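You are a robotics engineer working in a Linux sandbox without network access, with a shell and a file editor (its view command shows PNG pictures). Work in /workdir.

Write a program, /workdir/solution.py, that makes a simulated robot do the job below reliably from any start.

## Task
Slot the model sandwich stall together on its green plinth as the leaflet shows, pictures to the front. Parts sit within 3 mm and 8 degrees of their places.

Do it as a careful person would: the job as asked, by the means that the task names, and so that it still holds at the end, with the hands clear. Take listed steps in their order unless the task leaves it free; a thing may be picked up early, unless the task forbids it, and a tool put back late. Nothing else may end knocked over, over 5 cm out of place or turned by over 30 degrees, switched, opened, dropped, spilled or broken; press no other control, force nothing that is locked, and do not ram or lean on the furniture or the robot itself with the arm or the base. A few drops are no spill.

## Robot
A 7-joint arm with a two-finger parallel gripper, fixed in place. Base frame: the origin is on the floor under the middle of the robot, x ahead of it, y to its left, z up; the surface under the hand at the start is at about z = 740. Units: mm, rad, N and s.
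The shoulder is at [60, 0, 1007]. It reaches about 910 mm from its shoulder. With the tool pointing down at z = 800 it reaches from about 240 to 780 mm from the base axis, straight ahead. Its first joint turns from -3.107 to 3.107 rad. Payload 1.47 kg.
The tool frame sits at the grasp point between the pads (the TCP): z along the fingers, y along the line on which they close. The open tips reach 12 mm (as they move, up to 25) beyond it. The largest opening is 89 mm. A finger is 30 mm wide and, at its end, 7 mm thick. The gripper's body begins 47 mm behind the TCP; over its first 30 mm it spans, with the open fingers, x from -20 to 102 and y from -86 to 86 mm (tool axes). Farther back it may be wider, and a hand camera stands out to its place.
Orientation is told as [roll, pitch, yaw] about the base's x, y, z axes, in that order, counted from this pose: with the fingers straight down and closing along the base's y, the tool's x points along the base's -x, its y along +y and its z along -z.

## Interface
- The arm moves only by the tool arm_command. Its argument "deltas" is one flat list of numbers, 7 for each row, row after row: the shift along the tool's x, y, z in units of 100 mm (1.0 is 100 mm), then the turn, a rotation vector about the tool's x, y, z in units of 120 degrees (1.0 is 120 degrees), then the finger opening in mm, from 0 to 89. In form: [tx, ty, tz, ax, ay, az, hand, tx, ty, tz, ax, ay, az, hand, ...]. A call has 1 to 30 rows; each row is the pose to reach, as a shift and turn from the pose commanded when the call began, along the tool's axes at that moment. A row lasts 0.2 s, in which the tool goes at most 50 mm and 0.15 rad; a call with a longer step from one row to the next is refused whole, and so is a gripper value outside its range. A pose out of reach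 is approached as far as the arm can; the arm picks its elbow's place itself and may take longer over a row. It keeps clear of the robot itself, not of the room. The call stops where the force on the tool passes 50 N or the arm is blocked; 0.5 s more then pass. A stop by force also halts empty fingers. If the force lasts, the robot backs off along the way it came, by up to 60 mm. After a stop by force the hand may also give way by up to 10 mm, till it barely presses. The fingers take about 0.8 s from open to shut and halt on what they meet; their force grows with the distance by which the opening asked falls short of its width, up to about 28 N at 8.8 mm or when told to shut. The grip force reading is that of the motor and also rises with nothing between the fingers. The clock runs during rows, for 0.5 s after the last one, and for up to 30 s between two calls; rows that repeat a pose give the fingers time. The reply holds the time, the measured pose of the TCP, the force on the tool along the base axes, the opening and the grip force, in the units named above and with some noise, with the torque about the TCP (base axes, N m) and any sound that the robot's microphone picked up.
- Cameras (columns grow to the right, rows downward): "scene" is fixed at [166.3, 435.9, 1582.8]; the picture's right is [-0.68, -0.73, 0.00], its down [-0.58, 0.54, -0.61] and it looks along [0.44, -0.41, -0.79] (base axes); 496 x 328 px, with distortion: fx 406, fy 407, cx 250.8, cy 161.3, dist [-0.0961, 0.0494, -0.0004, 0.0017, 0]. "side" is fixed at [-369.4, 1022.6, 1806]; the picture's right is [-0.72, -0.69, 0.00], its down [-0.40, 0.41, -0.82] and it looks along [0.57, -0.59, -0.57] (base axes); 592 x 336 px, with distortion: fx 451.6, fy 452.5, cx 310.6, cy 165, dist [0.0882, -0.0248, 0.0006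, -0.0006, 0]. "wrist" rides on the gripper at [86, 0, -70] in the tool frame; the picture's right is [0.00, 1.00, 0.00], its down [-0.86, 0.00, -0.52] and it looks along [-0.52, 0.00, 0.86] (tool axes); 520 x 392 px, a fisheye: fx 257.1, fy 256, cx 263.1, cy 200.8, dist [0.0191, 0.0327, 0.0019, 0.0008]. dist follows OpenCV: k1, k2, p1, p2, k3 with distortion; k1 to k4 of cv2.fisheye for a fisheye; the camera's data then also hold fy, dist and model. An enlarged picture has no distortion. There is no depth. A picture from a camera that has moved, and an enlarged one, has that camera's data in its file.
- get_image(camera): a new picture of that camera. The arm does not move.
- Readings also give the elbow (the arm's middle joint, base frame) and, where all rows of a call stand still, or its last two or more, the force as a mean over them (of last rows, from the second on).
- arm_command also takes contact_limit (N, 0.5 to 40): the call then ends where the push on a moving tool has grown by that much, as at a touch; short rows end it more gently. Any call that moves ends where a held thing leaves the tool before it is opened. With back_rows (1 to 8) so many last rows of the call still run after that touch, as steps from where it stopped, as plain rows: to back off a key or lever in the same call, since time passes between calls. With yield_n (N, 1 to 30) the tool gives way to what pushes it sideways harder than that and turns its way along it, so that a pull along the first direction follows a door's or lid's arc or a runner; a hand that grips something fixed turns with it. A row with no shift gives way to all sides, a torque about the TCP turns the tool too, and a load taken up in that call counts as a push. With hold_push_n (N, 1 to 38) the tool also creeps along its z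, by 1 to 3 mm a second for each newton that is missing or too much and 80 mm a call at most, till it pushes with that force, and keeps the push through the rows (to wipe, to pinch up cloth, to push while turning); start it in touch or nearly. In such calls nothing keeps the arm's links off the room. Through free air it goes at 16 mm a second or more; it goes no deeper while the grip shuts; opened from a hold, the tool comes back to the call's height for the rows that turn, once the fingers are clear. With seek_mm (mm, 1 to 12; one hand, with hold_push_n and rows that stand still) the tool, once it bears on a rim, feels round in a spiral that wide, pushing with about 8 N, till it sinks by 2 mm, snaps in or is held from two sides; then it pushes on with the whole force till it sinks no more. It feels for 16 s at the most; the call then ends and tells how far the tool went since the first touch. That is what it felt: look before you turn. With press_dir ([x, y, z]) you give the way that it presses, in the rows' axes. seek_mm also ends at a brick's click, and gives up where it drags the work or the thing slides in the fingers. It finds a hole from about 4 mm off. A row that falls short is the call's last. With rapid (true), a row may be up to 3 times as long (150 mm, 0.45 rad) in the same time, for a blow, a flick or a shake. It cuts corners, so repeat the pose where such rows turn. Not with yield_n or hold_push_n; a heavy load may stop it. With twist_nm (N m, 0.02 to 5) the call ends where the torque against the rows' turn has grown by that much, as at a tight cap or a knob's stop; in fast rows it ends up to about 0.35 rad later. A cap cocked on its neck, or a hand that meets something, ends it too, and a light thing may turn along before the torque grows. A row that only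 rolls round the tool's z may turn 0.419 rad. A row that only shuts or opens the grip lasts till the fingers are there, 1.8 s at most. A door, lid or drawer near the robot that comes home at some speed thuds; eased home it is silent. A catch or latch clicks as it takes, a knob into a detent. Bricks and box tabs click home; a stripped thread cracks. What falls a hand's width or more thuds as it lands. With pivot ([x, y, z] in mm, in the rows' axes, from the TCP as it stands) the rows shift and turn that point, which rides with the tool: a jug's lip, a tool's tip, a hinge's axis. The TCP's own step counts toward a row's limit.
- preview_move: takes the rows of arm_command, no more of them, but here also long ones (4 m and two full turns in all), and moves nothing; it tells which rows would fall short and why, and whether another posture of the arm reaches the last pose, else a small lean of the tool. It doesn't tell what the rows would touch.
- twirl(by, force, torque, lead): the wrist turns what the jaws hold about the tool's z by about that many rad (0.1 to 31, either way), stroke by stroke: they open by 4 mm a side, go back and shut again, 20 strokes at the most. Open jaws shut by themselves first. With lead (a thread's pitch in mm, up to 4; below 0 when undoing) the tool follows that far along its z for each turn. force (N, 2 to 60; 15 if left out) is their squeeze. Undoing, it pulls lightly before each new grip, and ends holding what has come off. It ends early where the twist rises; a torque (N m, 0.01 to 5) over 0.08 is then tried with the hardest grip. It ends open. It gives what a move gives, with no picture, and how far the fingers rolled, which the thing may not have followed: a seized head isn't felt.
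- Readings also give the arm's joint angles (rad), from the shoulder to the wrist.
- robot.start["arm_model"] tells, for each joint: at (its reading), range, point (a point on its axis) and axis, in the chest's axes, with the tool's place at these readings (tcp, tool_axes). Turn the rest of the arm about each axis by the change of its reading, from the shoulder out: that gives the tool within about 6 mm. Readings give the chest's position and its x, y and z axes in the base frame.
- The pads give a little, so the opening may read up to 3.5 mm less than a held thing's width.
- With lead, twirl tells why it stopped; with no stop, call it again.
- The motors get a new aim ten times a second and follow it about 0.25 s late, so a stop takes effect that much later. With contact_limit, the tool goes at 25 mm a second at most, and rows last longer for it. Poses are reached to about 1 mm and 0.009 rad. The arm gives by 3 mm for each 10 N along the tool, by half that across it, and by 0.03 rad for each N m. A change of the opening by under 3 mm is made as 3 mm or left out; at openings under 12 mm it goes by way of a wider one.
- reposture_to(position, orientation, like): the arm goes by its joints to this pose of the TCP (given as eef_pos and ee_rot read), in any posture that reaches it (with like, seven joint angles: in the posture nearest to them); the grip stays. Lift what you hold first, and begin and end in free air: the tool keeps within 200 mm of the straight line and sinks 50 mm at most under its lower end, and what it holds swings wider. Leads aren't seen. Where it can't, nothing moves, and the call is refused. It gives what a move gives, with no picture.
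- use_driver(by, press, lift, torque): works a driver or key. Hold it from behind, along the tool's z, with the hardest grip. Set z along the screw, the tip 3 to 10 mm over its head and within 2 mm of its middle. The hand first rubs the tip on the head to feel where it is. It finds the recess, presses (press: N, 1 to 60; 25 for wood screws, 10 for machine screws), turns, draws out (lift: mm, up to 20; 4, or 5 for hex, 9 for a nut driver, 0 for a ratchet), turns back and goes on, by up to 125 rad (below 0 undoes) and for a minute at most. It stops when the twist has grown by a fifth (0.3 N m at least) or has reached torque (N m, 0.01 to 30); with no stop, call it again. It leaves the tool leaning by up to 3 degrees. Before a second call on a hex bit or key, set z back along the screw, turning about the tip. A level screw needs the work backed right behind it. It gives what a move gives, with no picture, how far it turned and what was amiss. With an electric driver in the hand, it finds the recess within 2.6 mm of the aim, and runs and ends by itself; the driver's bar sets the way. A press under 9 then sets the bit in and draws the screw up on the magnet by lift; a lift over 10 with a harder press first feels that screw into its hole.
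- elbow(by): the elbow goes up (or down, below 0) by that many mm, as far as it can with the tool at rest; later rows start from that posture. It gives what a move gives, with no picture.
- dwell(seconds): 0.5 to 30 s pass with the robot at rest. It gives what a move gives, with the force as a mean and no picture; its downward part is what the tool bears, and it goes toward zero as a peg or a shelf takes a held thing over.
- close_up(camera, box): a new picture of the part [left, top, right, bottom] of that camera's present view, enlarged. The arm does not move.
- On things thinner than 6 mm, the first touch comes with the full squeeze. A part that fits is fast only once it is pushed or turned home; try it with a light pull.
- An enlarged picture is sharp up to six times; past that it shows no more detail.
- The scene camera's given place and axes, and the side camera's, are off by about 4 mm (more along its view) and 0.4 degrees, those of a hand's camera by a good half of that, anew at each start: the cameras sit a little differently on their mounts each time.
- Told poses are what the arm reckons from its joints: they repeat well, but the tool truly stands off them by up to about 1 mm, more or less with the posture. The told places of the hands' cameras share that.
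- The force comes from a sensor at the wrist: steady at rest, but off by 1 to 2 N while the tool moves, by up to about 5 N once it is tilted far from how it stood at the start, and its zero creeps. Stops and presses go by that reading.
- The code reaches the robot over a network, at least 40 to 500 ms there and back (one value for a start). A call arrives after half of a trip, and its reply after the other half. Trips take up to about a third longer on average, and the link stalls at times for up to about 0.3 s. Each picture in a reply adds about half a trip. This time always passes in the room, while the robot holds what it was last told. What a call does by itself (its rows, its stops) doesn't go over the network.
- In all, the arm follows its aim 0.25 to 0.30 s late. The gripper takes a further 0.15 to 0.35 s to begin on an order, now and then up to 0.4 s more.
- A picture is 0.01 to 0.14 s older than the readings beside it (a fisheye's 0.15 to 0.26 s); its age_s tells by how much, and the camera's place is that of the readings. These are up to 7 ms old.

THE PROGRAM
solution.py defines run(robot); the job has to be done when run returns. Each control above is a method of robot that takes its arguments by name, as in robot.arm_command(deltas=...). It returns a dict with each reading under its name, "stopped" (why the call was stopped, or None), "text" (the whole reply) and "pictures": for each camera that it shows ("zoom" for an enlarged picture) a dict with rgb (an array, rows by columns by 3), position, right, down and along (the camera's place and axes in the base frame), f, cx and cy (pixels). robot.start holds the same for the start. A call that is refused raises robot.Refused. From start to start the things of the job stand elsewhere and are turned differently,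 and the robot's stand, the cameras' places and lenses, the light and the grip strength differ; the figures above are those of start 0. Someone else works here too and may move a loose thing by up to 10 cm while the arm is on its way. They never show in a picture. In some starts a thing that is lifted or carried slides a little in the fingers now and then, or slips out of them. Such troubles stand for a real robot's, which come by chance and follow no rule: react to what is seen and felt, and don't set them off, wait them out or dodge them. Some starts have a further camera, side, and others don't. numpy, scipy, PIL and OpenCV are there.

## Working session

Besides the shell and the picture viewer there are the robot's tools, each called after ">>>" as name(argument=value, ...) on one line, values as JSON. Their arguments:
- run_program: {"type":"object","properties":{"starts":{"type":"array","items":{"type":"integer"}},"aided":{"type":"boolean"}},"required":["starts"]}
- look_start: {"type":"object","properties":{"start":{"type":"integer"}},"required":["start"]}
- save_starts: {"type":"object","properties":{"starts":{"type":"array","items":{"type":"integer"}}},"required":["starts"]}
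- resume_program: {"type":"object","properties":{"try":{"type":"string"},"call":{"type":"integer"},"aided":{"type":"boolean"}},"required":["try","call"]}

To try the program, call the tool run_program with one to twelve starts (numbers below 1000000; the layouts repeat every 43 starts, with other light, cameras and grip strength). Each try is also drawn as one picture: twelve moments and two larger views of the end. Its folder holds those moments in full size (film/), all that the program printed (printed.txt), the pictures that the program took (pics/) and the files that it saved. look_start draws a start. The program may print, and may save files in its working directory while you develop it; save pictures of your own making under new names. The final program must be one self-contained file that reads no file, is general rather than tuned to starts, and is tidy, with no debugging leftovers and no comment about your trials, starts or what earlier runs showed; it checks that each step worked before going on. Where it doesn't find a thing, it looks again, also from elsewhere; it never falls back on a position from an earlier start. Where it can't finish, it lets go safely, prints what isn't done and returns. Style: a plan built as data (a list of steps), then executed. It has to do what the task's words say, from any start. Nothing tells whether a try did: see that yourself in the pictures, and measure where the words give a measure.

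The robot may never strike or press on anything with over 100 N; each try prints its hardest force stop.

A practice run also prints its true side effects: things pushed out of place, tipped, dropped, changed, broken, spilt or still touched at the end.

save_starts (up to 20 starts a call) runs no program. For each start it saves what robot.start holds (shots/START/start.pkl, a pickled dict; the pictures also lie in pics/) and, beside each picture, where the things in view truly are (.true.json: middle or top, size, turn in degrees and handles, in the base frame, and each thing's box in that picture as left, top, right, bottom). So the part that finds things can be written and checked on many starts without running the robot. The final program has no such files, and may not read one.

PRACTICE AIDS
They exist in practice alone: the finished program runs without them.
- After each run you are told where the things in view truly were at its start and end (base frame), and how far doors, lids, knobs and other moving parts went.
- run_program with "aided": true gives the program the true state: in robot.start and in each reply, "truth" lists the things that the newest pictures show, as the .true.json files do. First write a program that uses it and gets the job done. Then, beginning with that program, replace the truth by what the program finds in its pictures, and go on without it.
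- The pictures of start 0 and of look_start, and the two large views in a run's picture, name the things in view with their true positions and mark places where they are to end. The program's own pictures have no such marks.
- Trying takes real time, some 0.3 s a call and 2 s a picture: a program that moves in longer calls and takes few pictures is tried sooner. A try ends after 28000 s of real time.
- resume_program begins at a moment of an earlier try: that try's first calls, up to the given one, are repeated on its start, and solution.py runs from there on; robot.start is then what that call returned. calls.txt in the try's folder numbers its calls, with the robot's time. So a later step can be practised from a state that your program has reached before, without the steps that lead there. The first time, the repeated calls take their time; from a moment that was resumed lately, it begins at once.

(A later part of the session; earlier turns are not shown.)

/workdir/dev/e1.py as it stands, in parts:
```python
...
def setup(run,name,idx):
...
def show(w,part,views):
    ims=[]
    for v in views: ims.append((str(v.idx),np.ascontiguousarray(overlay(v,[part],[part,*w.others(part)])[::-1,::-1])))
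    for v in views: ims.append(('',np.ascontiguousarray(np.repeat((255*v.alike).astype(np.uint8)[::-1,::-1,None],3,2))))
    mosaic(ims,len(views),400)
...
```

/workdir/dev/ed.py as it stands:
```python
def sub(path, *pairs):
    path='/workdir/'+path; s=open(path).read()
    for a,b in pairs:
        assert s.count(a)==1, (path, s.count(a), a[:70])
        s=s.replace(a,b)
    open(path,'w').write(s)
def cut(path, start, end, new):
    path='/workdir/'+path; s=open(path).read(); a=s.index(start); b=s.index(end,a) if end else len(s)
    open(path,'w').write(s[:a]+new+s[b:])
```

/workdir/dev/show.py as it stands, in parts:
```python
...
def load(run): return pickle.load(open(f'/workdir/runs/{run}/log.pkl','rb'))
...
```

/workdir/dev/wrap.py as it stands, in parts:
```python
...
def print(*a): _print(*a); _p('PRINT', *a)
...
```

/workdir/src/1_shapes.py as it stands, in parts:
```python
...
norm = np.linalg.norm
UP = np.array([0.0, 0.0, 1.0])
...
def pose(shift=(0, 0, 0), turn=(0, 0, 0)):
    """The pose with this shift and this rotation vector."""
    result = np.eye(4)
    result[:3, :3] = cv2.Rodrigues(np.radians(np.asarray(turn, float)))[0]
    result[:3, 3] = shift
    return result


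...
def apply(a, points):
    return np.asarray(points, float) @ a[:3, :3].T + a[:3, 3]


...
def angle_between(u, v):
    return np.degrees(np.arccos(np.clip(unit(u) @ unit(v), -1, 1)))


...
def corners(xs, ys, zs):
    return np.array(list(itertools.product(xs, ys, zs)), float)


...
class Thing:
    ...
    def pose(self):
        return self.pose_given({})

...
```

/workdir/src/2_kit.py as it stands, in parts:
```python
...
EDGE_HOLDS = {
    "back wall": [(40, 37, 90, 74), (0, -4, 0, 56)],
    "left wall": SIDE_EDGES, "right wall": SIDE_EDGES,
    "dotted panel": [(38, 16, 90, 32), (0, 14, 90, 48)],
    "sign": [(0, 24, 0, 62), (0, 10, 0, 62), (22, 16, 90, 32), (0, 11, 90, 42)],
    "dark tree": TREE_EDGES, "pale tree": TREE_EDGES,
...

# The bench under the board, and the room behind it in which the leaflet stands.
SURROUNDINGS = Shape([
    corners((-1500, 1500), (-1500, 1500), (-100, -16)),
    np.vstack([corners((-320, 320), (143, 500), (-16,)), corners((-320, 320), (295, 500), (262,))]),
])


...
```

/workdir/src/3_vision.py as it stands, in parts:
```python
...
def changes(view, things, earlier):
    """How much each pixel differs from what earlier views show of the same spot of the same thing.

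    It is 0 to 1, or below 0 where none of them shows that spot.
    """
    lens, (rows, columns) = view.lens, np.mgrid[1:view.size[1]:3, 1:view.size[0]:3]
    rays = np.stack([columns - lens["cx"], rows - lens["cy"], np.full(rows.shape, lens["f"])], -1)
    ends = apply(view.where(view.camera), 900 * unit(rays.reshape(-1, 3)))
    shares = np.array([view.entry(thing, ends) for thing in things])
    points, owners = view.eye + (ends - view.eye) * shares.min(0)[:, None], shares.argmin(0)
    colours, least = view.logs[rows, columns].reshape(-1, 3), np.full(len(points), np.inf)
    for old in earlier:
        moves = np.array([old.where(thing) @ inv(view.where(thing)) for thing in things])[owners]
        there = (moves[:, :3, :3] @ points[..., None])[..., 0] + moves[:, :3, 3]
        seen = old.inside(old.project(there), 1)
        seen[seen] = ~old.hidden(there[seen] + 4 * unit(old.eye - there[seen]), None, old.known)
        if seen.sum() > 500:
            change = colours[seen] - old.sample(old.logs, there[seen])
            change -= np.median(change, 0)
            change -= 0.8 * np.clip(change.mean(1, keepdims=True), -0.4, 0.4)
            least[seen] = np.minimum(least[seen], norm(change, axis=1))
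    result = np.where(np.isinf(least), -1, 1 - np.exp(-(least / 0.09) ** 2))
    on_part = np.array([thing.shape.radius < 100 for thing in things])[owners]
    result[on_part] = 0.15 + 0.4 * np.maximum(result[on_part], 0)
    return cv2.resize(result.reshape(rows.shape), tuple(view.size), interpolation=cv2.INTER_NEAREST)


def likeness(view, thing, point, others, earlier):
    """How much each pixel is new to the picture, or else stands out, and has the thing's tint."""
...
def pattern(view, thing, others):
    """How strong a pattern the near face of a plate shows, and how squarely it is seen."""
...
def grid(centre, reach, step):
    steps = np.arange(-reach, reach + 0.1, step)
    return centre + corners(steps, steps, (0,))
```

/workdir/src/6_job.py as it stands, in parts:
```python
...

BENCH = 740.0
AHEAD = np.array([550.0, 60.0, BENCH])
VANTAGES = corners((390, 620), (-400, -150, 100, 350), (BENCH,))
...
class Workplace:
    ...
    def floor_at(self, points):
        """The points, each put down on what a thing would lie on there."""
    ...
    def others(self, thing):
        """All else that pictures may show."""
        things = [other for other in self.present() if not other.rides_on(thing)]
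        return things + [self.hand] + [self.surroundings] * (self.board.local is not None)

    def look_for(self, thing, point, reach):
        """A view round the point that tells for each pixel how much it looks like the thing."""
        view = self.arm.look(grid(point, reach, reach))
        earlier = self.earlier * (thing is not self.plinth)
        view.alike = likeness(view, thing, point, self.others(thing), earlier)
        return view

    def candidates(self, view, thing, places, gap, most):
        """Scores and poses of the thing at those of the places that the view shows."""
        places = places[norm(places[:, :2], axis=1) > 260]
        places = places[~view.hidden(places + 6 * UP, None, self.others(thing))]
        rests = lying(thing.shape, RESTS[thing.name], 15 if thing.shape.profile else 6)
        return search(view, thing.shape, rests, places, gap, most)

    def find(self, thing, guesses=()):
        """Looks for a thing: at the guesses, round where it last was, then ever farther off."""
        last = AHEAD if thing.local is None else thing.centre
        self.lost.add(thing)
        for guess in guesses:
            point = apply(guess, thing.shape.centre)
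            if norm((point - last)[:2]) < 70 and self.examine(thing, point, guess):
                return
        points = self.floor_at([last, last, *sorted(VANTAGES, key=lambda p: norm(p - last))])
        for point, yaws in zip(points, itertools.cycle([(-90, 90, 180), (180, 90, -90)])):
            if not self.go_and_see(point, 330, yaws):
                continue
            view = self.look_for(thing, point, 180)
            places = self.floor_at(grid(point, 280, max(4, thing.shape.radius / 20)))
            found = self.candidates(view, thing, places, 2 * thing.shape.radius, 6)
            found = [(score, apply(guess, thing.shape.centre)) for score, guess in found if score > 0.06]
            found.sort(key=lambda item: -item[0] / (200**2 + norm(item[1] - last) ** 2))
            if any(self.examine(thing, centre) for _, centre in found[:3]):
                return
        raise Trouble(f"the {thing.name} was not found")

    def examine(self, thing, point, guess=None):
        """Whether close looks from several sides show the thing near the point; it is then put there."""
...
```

```bash
cd /workdir/dev; cat > e2.py <<'E'
# offline finder benchmark on collected drops:  e2.py [sample numbers]
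from e1 import *
from multiprocessing import Pool
S=[]
for d in sorted(glob.glob('/workdir/runs/*/drops.pkl')):
    run=d.split('/')[-2]; D=pickle.load(open(d,'rb'))
    for k,s in enumerate(D):
        if s['truth']['centre'][2]<900: S.append((run,s,[x['truth']['centre'] for x in D[:k]]))
for run,t,v in (('023_start4',dict(centre=[656,156,806],tilt=20),[12,13,14]),('023_start2',dict(centre=[671,247,798],tilt=0),[14,15,16])):
    S.append((run,dict(name='back wall',truth=t,last=np.array(t['centre'])+(0,0,60),point=np.array([683,138,757.] if '4' in run[-1] else [640,235,757.]),wide=v[0]-1,views=v),[]))
def one(n,draw=False):
    run,s,prev=S[n]; w,part,views=setup(run,s['name'],[s['wide']]+s['views']); wide=views.pop(0); c=np.array(s['truth']['centre']); t0=time.time()
    point=w.floor_at([s['last']])[0]; wide.alike=likeness(wide,part,point,w.others(part),w.earlier)
    P=[p for p in w.leads(wide,part,point,s['last']) if all(norm((p-x)[:2])>55 or norm((p-c)[:2])<35 for x in prev)]
    rank=[(k,round(norm((p-c)[:2]))) for k,p in enumerate(P) if norm((p-c)[:2])<45][:1]
    q=iter(views); cur=[None]; Q=[]
    def go(*a):
        cur[0]=next(q,None); return cur[0] is not None
    def lf(thing,point,reach): v=cur[0]; v.alike=likeness(v,part,point,w.others(part),w.earlier); return v
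    bf=w.best_fit
    def best(*a): r=bf(*a); Q.append(round(r,2)); w.tried=part.local; return r
    w.go_and_see,w.look_for,w.note_clutter,w.best_fit=go,lf,lambda p:None,best
    ok=w.examine(part,s['point']); part.local=w.tried
    pat=[np.round(pattern(v,part,w.others(part)),2).tolist() for v in views if v.alike is not None] if ok and part.name in EDGE_HOLDS else ''
    if draw: show(w,part,[v for v in views if v.alike is not None]+[wide])
    e=norm(part.centre-c)
    return f"{n:2} {'ok ' if ok and e<3 else 'BAD' if ok else 'no '} {run[4:]:8} {part.name:12} tilt {s['truth']['tilt']:3}/{angle_between(part.pose[:3,2],UP):3.0f} err {e:5.1f} q {Q} lead {rank} {pat} {time.time()-t0:.0f}s"
if __name__=='__main__':
    if len(sys.argv)==2: print(one(int(sys.argv[1]),True))
    else: print('\n'.join(Pool(os.cpu_count()).map(one,[int(a) for a in sys.argv[1:]] or range(len(S)))))
E
nproc; python3 - <<'E'
from ed import *
sub('src/6_job.py',
('''            view = self.look_for(thing, point, 180)
            places = self.floor_at(grid(point, 280, max(4, thing.shape.radius / 20)))
            found = self.candidates(view, thing, places, 2 * thing.shape.radius, 6)
            found = [(score, apply(guess, thing.shape.centre)) for score, guess in found if score > 0.06]
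            found.sort(key=lambda item: -item[0] / (200**2 + norm(item[1] - last) ** 2))
            if any(self.examine(thing, centre) for _, centre in found[:3]):
                return
''','''            leads = self.leads(self.look_for(thing, point, 180), thing, point, last)
            if any(self.examine(thing, lead) for lead in leads[:3]):
                return
'''),
('''    def find(self, thing, guesses=()):''','''    def leads(self, view, thing, point, last):
        """The spots round the point at which the view may show the thing, the likeliest first."""
        places = self.floor_at(grid(point, 280, max(4, thing.shape.radius / 20)))
        found = self.candidates(view, thing, places, 2 * thing.shape.radius, 6)
        found = [(score, apply(guess, thing.shape.centre)) for score, guess in found if score > 0.06]
        found.sort(key=lambda item: -item[0] / (200**2 + norm(item[1] - last) ** 2))
        return [centre for _, centre in found]

    def find(self, thing, guesses=()):'''))
sub('src/3_vision.py',
('''    on_part = np.array([thing.shape.radius < 100 for thing in things])[owners]
    result[on_part] = 0.15 + 0.4 * np.maximum(result[on_part], 0)
''','''    sizes = np.array([thing.shape.radius for thing in things])[owners]
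    result[sizes < 100] = 0.15 + 0.4 * np.maximum(result[sizes < 100], 0)
    result[(sizes > 1000) & (points[:, 2] > BENCH + 6)] = 0
'''))
sub('src/6_job.py',("BENCH = 740.0\n",""))
sub('src/2_kit.py',("# The bench under the board, and the room behind it in which the leaflet stands.\n","# The bench under the board, the room behind it in which the leaflet stands, and the wall to its right.\nBENCH = 740.0\n"),
("(295, 500), (262,))]),\n","(295, 500), (262,))]),\n    corners((620, 700), (-1500, 1500), (-16, 900)),\n"))
E
OMP_NUM_THREADS=1 OPENBLAS_NUM_THREADS=1 python3 e2.py
```

```text
2multiprocessing.pool.RemoteTraceback: 
"""
Traceback (most recent call last):
  File "/workdir/dev/e2.py", line 12, in one
    run,s,prev=S[n]; w,part,views=setup(run,s['name'],[s['wide']]+s['views']); wide=views.pop(0); c=np.array(s['truth']['centre']); t0=time.time()
                                  ~~~~~^^^^^^^^^^^^^^^^^^^^^^^^^^^^^^^^^^^^^^
  File "/workdir/dev/e1.py", line 4, in setup
    L=getlog(run); k=[i for i,f in enumerate(L['fits']) if idx[0] in f['views']][0]; P=L['fits'][k]['pre'][0]
                     ~~~~~~~~~~~~~~~~~~~~~~~~~~~~~~~~~~~~~~~~~~~~~~~~~~~~~~~~~~~^^^
IndexError: list index out of range
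"""

The above exception was the direct cause of the following exception:

Traceback (most recent call last):
  File "/workdir/dev/e2.py", line 30, in <module>
    else: print('\n'.join(Pool(os.cpu_count()).map(one,[int(a) for a in sys.argv[1:]] or range(len(S)))))
                          ~~~~~~~~~~~~~~~~~~~~~~~~^^^^^^^^^^^^^^^^^^^^^^^^^^^^^^^^^^^^^^^^^^^^^^^^^^^^^
IndexError: list index out of range
```

```bash
cd /workdir; wc -l src/*.py; cat build.sh; ls; ls dev; cat src/1_shapes.py src/2_kit.py
```

```text
  298 src/1_shapes.py
  114 src/2_kit.py
  382 src/3_vision.py
  206 src/4_arm.py
   42 src/5_plan.py
  689 src/6_job.py
 1731 total
#!/bin/bash
# ./build.sh [final | extra.py]
cd /workdir; cat src/[0-9]*.py > solution.py
if [ "$1" != final ]; then [ -n "$1" ] && cat "$1" >> solution.py; cat dev/wrap.py >> solution.py; fi
python3 -c "import ast;ast.parse(open('/workdir/solution.py').read())" && wc -l solution.py
build.sh
dev
m.png
m2.png
pics
runs
shots
solution.py
src
start0
tru.py
b1.py
base.py
c1.py
collect.py
d1.py
d2.py
d3.py
d4.py
d5.py
d6.py
d7.py
drop.py
e1.py
e2.py
ed.py
fit0.py
g1.py
kin0.py
kin_only.py
lib.py
m2.py
m3.py
m4.py
m5.py
meas.py
only.py
rv.py
s2.py
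s3.py
show.py
sim.py
src_v1
survey.py
t1.py
t2.py
t3.py
tr.sh
v0.py
v1.py
v10.py
v11.py
v2.py
v3.py
v4.py
v5.py
v6.py
v7.py
v8.py
v9.py
wrap.py
x.py
"""Slots the model sandwich stall together on its plinth, in the leaflet's order.

Every thing has a model of edges and convex solids. The edges are fitted to enlarged
pictures to tell where it is; the solids tell what hides it and where the hand has room.
Lengths are in mm and angles in degrees. Poses are 4 x 4 matrices.
"""
import functools
import itertools
from dataclasses import dataclass

import cv2
import numpy as np
from scipy.ndimage import gaussian_filter1d, maximum_filter
from scipy.spatial import ConvexHull
from scipy.spatial.transform import Rotation

norm = np.linalg.norm
UP = np.array([0.0, 0.0, 1.0])


class Trouble(Exception):
    """A step did not work as it should."""


# ---------------------------------------------------------------- poses

def pose(shift=(0, 0, 0), turn=(0, 0, 0)):
    """The pose with this shift and this rotation vector."""
    result = np.eye(4)
    result[:3, :3] = cv2.Rodrigues(np.radians(np.asarray(turn, float)))[0]
    result[:3, 3] = shift
    return result


def at(x, y, z):
    return pose((x, y, z))


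def rx(angle):
    return pose(turn=(angle, 0, 0))


def ry(angle):
    return pose(turn=(0, angle, 0))


def rz(angle):
    return pose(turn=(0, 0, angle))


def frame(origin, *axes):
    result = pose(origin)
    result[:3, :3] = Rotation.from_matrix(np.column_stack(axes)).as_matrix()
    return result


def inv(a):
    result = np.eye(4)
    result[:3, :3] = a[:3, :3].T
    result[:3, 3] = -a[:3, 3] @ a[:3, :3]
    return result


def apply(a, points):
    return np.asarray(points, float) @ a[:3, :3].T + a[:3, 3]


def turn_of(a):
    return Rotation.from_matrix(a[:3, :3]).as_rotvec(degrees=True)


def apart(a, b):
    """The distance and the angle between two poses."""
    return norm(a[:3, 3] - b[:3, 3]), norm(turn_of(inv(a) @ b))


def between(a, b, share):
    step = inv(a) @ b
    return a @ pose(step[:3, 3] * share, turn_of(step) * share)


def unit(v):
    return v / np.maximum(norm(v, axis=-1, keepdims=True), 1e-9)


def angle_between(u, v):
    return np.degrees(np.arccos(np.clip(unit(u) @ unit(v), -1, 1)))


def swing(u, v):
    """The least rotation that takes direction u to direction v."""
    return pose(turn=unit(np.cross(u, v)) * angle_between(u, v))


# ---------------------------------------------------------------- shapes

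def along(a, b, spacing, least=2):
    """Points spread evenly between a and b."""
    count = max(least, int(norm(b - a) / spacing))
    return a + np.outer((np.arange(count) + 0.5) / count, b - a)


class Shape:
    """Convex solids, each given by its corners, and the edges that show in pictures.

    An edge is (start, end, dark), where dark points to its darker side or is zero.
    A turned shape also has a profile of (radius, z), which gives its outline in each view.
    """

    def __init__(self, solids=(), edges=(), profile=()):
        self.solids = [np.array(corners, float) for corners in solids]
        self.edges, self.profile = list(edges), profile

    def __add__(self, other):
        return Shape(self.solids + other.solids, self.edges + other.edges, self.profile)

    def hulls(self):
        return [ConvexHull(corners) for corners in self.solids]

    def planes(self):
        """The faces of all solids, and the index at which each solid's faces begin."""
        faces = [np.unique(hull.equations.round(5), axis=0) for hull in self.hulls]
        return np.vstack(faces), np.cumsum([0] + [len(f) for f in faces[:-1]])

    def skin(self):
        """Points along the creases of the solids."""
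        points = list(self.solids)
        for hull in self.hulls:
            for i, k in itertools.product(range(len(hull.simplices)), range(3)):
                j = hull.neighbors[i, k]
                a, b = hull.points[np.delete(hull.simplices[i], k)]
                creased = hull.equations[i, :3] @ hull.equations[j, :3] < 0.999
                if i < j and creased and norm(b - a) > 6:
                    points.append(along(a, b, max(4.5, norm(b - a) / 14), 1))
        return np.vstack(points)

    def flesh(self):
        """Points spread through the solids."""
        corners = np.vstack(self.solids)
        points = np.random.default_rng(0).uniform(corners.min(0), corners.max(0), (900, 3))
        return points[self.distance(points) < 0][:100].astype(np.float32)

    def facets(self):
        """The normals of the solids' triangles, each as long as its triangle is large."""
        a, b, c = np.vstack([hull.points[hull.simplices] for hull in self.hulls]).transpose(1, 0, 2)
        return np.cross(b - a, c - a) / 2

    def centre(self):
        corners = np.vstack(self.solids)
        return (corners.min(0) + corners.max(0)) / 2

    def radius(self):
        return norm(np.vstack(self.solids) - self.centre, axis=1).max()

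    def fixed_marks(self):
        return self.marks_of(self.edges)

    @staticmethod
    def marks_of(edges):
        """Rows of point, direction, dark side and edge length, spread along the edges."""
        rows = [np.zeros((0, 10))]
        for a, b, dark in edges:
            points = along(a, b, 1.0)
            rest = np.r_[unit(b - a), dark, norm(b - a)]
            rows.append(np.c_[points, np.tile(rest, (len(points), 1))])
        return np.vstack(rows)

    def marks(self, eye):
        """The marks on the edges, with those on the outline as seen from the eye."""
        limbs = []
        for (r0, z0), (r1, z1) in zip(self.profile, self.profile[1:]):
            if abs(z1 - z0) < 2.5:
                continue
            reach = (r0 + (r1 - r0) * (eye[2] - z0) / (z1 - z0)) / max(norm(eye[:2]), 1e-6)
            for side in (-1, 1) if abs(reach) < 1 else ():
                w = np.arctan2(eye[1], eye[0]) + side * np.arccos(reach)
                out = np.array([np.cos(w), np.sin(w), 0])
                limbs.append(edge(r0 * out + z0 * UP, r1 * out + z1 * UP))
        return np.vstack([self.fixed_marks, self.marks_of(limbs)])

    def distance(self, points):
        """How far each point is outside the solids, or less near their corners."""
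        planes, starts = self.planes
        heights = points @ planes[:, :3].T + planes[:, 3]
        return np.maximum.reduceat(heights, starts, axis=1).min(1)

    def entry(self, eye, points, grow=0.0):
        """The share of the way from the eye to each point that is clear of the grown solids."""
        planes, starts = self.planes
        rays, shares = points - eye, np.ones(len(points))
        near = norm(np.cross(unit(rays), self.centre - eye), axis=1) < self.radius + 3
        height = planes[:, :3] @ eye + planes[:, 3] - grow
        slope = rays[near] @ planes[:, :3].T
        slope[slope == 0] = 1e-9
        crossing = -height / slope
        enter = np.maximum.reduceat(np.where(slope < 0, crossing, 0.05), starts, axis=1)
        leave = np.minimum.reduceat(np.where(slope > 0, crossing, 1.0), starts, axis=1)
        enter = np.maximum(enter, 0.05)
        shares[near] = np.where(enter < np.minimum(leave, 1.0), enter, 1.0).min(1)
        return shares


def edge(start, end, dark=(0, 0, 0)):
    return np.array([start, end, dark], float)


def loop(points, dark=False):
    """The edges round a flat polygon, whose inside may be dark."""
    points = np.array(points, float)
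    return [edge(a, b, dark * unit(points.mean(0) - (a + b) / 2))
            for a, b in zip(points, np.roll(points, -1, 0)) if norm(b - a) > 0.5]


def corners(xs, ys, zs):
    return np.array(list(itertools.product(xs, ys, zs)), float)


def oblong(x, y, z, length, width):
    return [(x + i * length / 2, y + j * width / 2, z)
            for i, j in ((-1, -1), (1, -1), (1, 1), (-1, 1))]


def circle(radius, z, sides):
    w = np.arange(sides) * 2 * np.pi / sides
    return np.c_[radius * np.cos(w), radius * np.sin(w), np.full(sides, z)]


def block(length, width, low, high, y=0.0, sharp=True):
    """A box; one with rounded corners shows no upright edges."""
    foot, top = (np.array(oblong(0, y, z, length, width), float) for z in (low, high))
    uprights = [edge(a, b) for a, b in zip(foot, top)] if sharp else []
    return Shape([np.vstack([foot, top])], loop(foot) + loop(top) + uprights)


def slot(x, y, z, length, width, dark=True):
    return Shape(edges=loop(oblong(x, y, z, length, width), dark))


def plate(*pieces):
    """A 3 mm plate, from the (x, z) of its right half, in convex pieces from the bottom up."""
    half = [point for piece in pieces for point in piece]
    outline = half + [(-x, z) for x, z in reversed(half)]
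    front, back = (np.array([(x, y, z) for x, z in outline]) for y in (-1.5, 1.5))
    solids = [np.vstack([corners((-x, x), (-1.5, 1.5), (z,)) for x, z in piece])
              for piece in pieces]
    return Shape(solids, loop(front) + loop(back) + [edge(a, b) for a, b in zip(front, back)])


def foot_tab(length):
    return [(length / 2 - 2, -10), (length / 2, -8), (length / 2, 0)]


def top_tab(length, z):
    return [(length / 2, z), (length / 2, z + 4), (length / 2 - 2, z + 6)]


def turned(*pieces):
    """A round shape, from its (radius, z) in convex pieces from the bottom up."""
    profile = [point for piece in pieces for point in piece]
    solids = [np.vstack([circle(r, z, 12) for r, z in piece]) for piece in pieces]
    rings = [loop(circle(r, z, 24)) for r, z in dict.fromkeys(profile) if r > 3]
    return Shape(solids, itertools.chain(*rings), profile)


class Thing:
    """A shape at a pose, which is counted from its parent if it has one."""

    def __init__(self, name, shape=None, local=None, parent=None):
        self.name, self.shape, self.local, self.parent = name, shape, local, parent

    def pose_given(self, known):
        """Its pose if the things in known had the poses told there."""
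        if self in known:
            return known[self]
        return self.local if self.parent is None else self.parent.pose_given(known) @ self.local

    @property
    def pose(self):
        return self.pose_given({})

    @property
    def centre(self):
        return apply(self.pose, self.shape.centre)

    def rides_on(self, other):
        return self is other or (self.parent is not None and self.parent.rides_on(other))

    def put(self, where, parent=None):
        self.local = where if parent is None else inv(parent.pose) @ where
        self.parent = parent


# ---------------------------------------------------------------- the kit and the hand
# Seen from the front, a part's x goes right, its y back and its z up. Its origin is the
# middle of the face that it stands on; that of the plinth and the board is on top.

CROWN = [(7.5, 27), (16.5, 29.3), (22, 34.7), (24, 42), (22, 50), (14, 64), (8, 70)]
TRUNK = [(11, 0), (7.5, 27)]
SIDE_WALL = plate(foot_tab(26), [(21, 0), (21, 74)], top_tab(16, 74))
SHAPES = {
    "board": block(560, 260, -16, 0),
    "plinth": (block(210, 120, -16, 0) + slot(-40, 45, 0, 56.5, 3.5)
               + slot(-86.5, 21.5, 0, 3.5, 26.5) + slot(6.5, 21.5, 0, 3.5, 26.5)
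               + slot(-40, -2, 0, 42.5, 3.5) + slot(66, 28, 0, 13.5, 3.5)
               + slot(58, -31, 0, 8.5, 8.5) + slot(-78, -42, 0, 18.5, 3.5)),
    "back wall": plate(foot_tab(56), [(48, 0), (48, 74)]),
    "left wall": SIDE_WALL,
    "right wall": SIDE_WALL,
    "dotted panel": plate(foot_tab(42), [(48, 0), (48, 32)], top_tab(36, 32)),
    "counter": block(86, 24, 0, 6, sharp=False) + slot(0, 0, 6, 36.5, 3.5, False),
    "roof": (block(116, 56, 0, 3) + block(50, 13, 3, 13.5) + slot(0, 0, 13.5, 30.5, 3.5)
             + slot(-46.5, 4, 3, 4.2, 17.2, False) + slot(46.5, 4, 3, 4.2, 17.2, False)
             + Shape([corners((-58, 58), (-29.5, -28), (-9, 3))],
                     [edge((-58, -29.5, 3), (58, -29.5, 3))])),
    "sign": plate(foot_tab(30),
                  [(27, 0), (29.8, 1.2), (31, 4), (31, 28), (29.8, 30.8), (27, 32)]),
    "dark tree": plate(foot_tab(13), TRUNK, CROWN + [(3.4, 71.2), (1.75, 68.5), (1.75, 36)]),
    "pale tree": plate([(1.75, 36), (1.75, 0)] + TRUNK, CROWN + [(0, 72)]),
    "table": (turned([(2.5, -10), (4, -8.3), (4, 0)], [(11, 0), (11, 3), (7, 6)],
                     [(7, 6), (7, 19)], [(17, 19), (16.8, 26.7)])
              + Shape(edges=loop(circle(3.5, 27, 12)))),
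    "parasol": turned([(0.5, 0), (2, 3.5), (2, 52)], [(23, 52), (23, 60), (2, 71)],
                      [(2, 71), (3, 73), (0.7, 77)]),
    "chalkboard": plate(foot_tab(18), [(14, 0), (14, 40)]),
}

# The things of one plain colour, as the logarithms of red and of blue over green.
TINTS = {"plinth": (-0.13, -0.5), "table": (0.05, -0.1), "parasol": (0.6, -1.4)}

# The ways in which loose things come to rest on a level floor, as (tilt about x, after a turn about y).
RESTS = {name: [(90, 0)] for name in SHAPES} | {
    "plinth": [(0, 0)], "counter": [(0, 0)], "roof": [(-9, 0)],
    "table": [(76, 0), (180, 0)], "parasol": [(51, 0), (67, 0), (144, 0)]}

# The ways in which a part may be put down for a new grip, the most useful first.
STOPOVERS = {name: [[(0, 0)], [(0, 90), (0, -90)], [(90, 0), (-90, 0)]] for name in SHAPES} | {
    "counter": [[(0, 0)], [(90, 0), (-90, 0)]], "roof": [[(-9, 0)]],
    "table": [[(0, -100)]], "parasol": [[(0, -67)]]}

# Where the pads may take a plate by its edges: (x, z, angle from x of the line between them, width).
SIDE_EDGES = [(0, 62, 0, 42), (0, 37, 0, 42), (0, 12, 0, 42), (17.5, 37, 90, 74)]
TREE_EDGES = [(0, 42, 0, 48), (0, 12, 0, 19)]
EDGE_HOLDS = {
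    "back wall": [(40, 37, 90, 74), (0, -4, 0, 56)],
    "left wall": SIDE_EDGES, "right wall": SIDE_EDGES,
    "dotted panel": [(38, 16, 90, 32), (0, 14, 90, 48)],
    "sign": [(0, 24, 0, 62), (0, 10, 0, 62), (22, 16, 90, 32), (0, 11, 90, 42)],
    "dark tree": TREE_EDGES, "pale tree": TREE_EDGES,
    "chalkboard": [(0, 34, 0, 28), (0, 8, 0, 28), (0, 15, 90, 50)],
}

# The parts board has a holder for each part.
HOLDERS = {
    "plinth": (0, -45, 16), "back wall": (-200, 90, 0), "left wall": (-240, 5, 0),
    "right wall": (240, 90, 0), "dotted panel": (200, 5, 0), "counter": (75, 85, 10),
    "roof": (-52, 85, 16), "sign": (-200, -80, 0), "dark tree": (165, 90, 0),
    "pale tree": (-160, 5, -12), "table": (195, -80, 0), "parasol": (253, -80, -12),
    "chalkboard": (145, -80, 0),
}

# The bench under the board, the room behind it in which the leaflet stands, and the wall to its right.
BENCH = 740.0
SURROUNDINGS = Shape([
    corners((-1500, 1500), (-1500, 1500), (-100, -16)),
    np.vstack([corners((-320, 320), (143, 500), (-16,)), corners((-320, 320), (295, 500), (262,))]),
    corners((620, 700), (-1500, 1500), (-16, 900)),
])


def tip_of(gap):
    """How far the fingertips reach beyond the TCP."""
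    return np.interp(gap, (24, 36, 48, 62, 76, 89), (25, 24.7, 23.4, 20.9, 17.2, 12.4))


def prism(half_width, side, *outline):
    """The corners of a link of the gripper, from its (y, z) outline."""
    return [(x, side * y, z) for x in (-half_width, half_width) for y, z in outline]


@functools.lru_cache(maxsize=None)
def hand_shape(gap):
    """The fingers, the gripper's body, its camera and the wrist, in the tool frame."""
    tip, inner = tip_of(gap), gap / 2
    outer, back, joint = inner + 6.5, inner + 13.3, (inner + 30.5, tip - 56.5)
    out, high = (np.interp(gap, (3, 36, 60, 89), sizes)
                 for sizes in ((55, 69, 78, 87), (-37.5, -45.5, -52, -62)))
    solids = []
    for side in (-1, 1):
        solids += [
            prism(15.5, side, (inner, tip - 40), (inner, tip - 2), (outer, tip - 2), (outer, tip - 40))
            + prism(13.5, side, (inner, tip), (outer, tip)),
            prism(8, side, (outer, tip - 42), (outer, tip - 9), (back, tip - 9), (back, tip - 42)),
            prism(14, side, (inner + 1, tip - 42), (inner + 17, tip - 44), (inner + 19, -50), (5, -50)),
            prism(8.5, side, (back + 1, tip - 41), joint, (back, tip - 60)),
            prism(6.5, side, joint, (out, high), (out, high - 6), (45, high - 22)),
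        ]
    solids += [
        np.vstack([corners((-22, 29), (-53, 53), (-47,)), corners((-37, 37), (-53, 53), (-155,))]),
        corners((-57, -25), (-16, 16), (-80, -122)),
        prism(13, 1, (77, -76), (97, -65), (110, -88), (90, -100)) @ np.eye(3)[[1, 0, 2]],
        prism(6, 1, (90, -85), (90, -100), (30, -115), (30, -130)) @ np.eye(3)[[1, 0, 2]],
        np.vstack([circle(42, -155, 8), circle(55, -290, 8)]),
    ]
    return Shape(solids)
```

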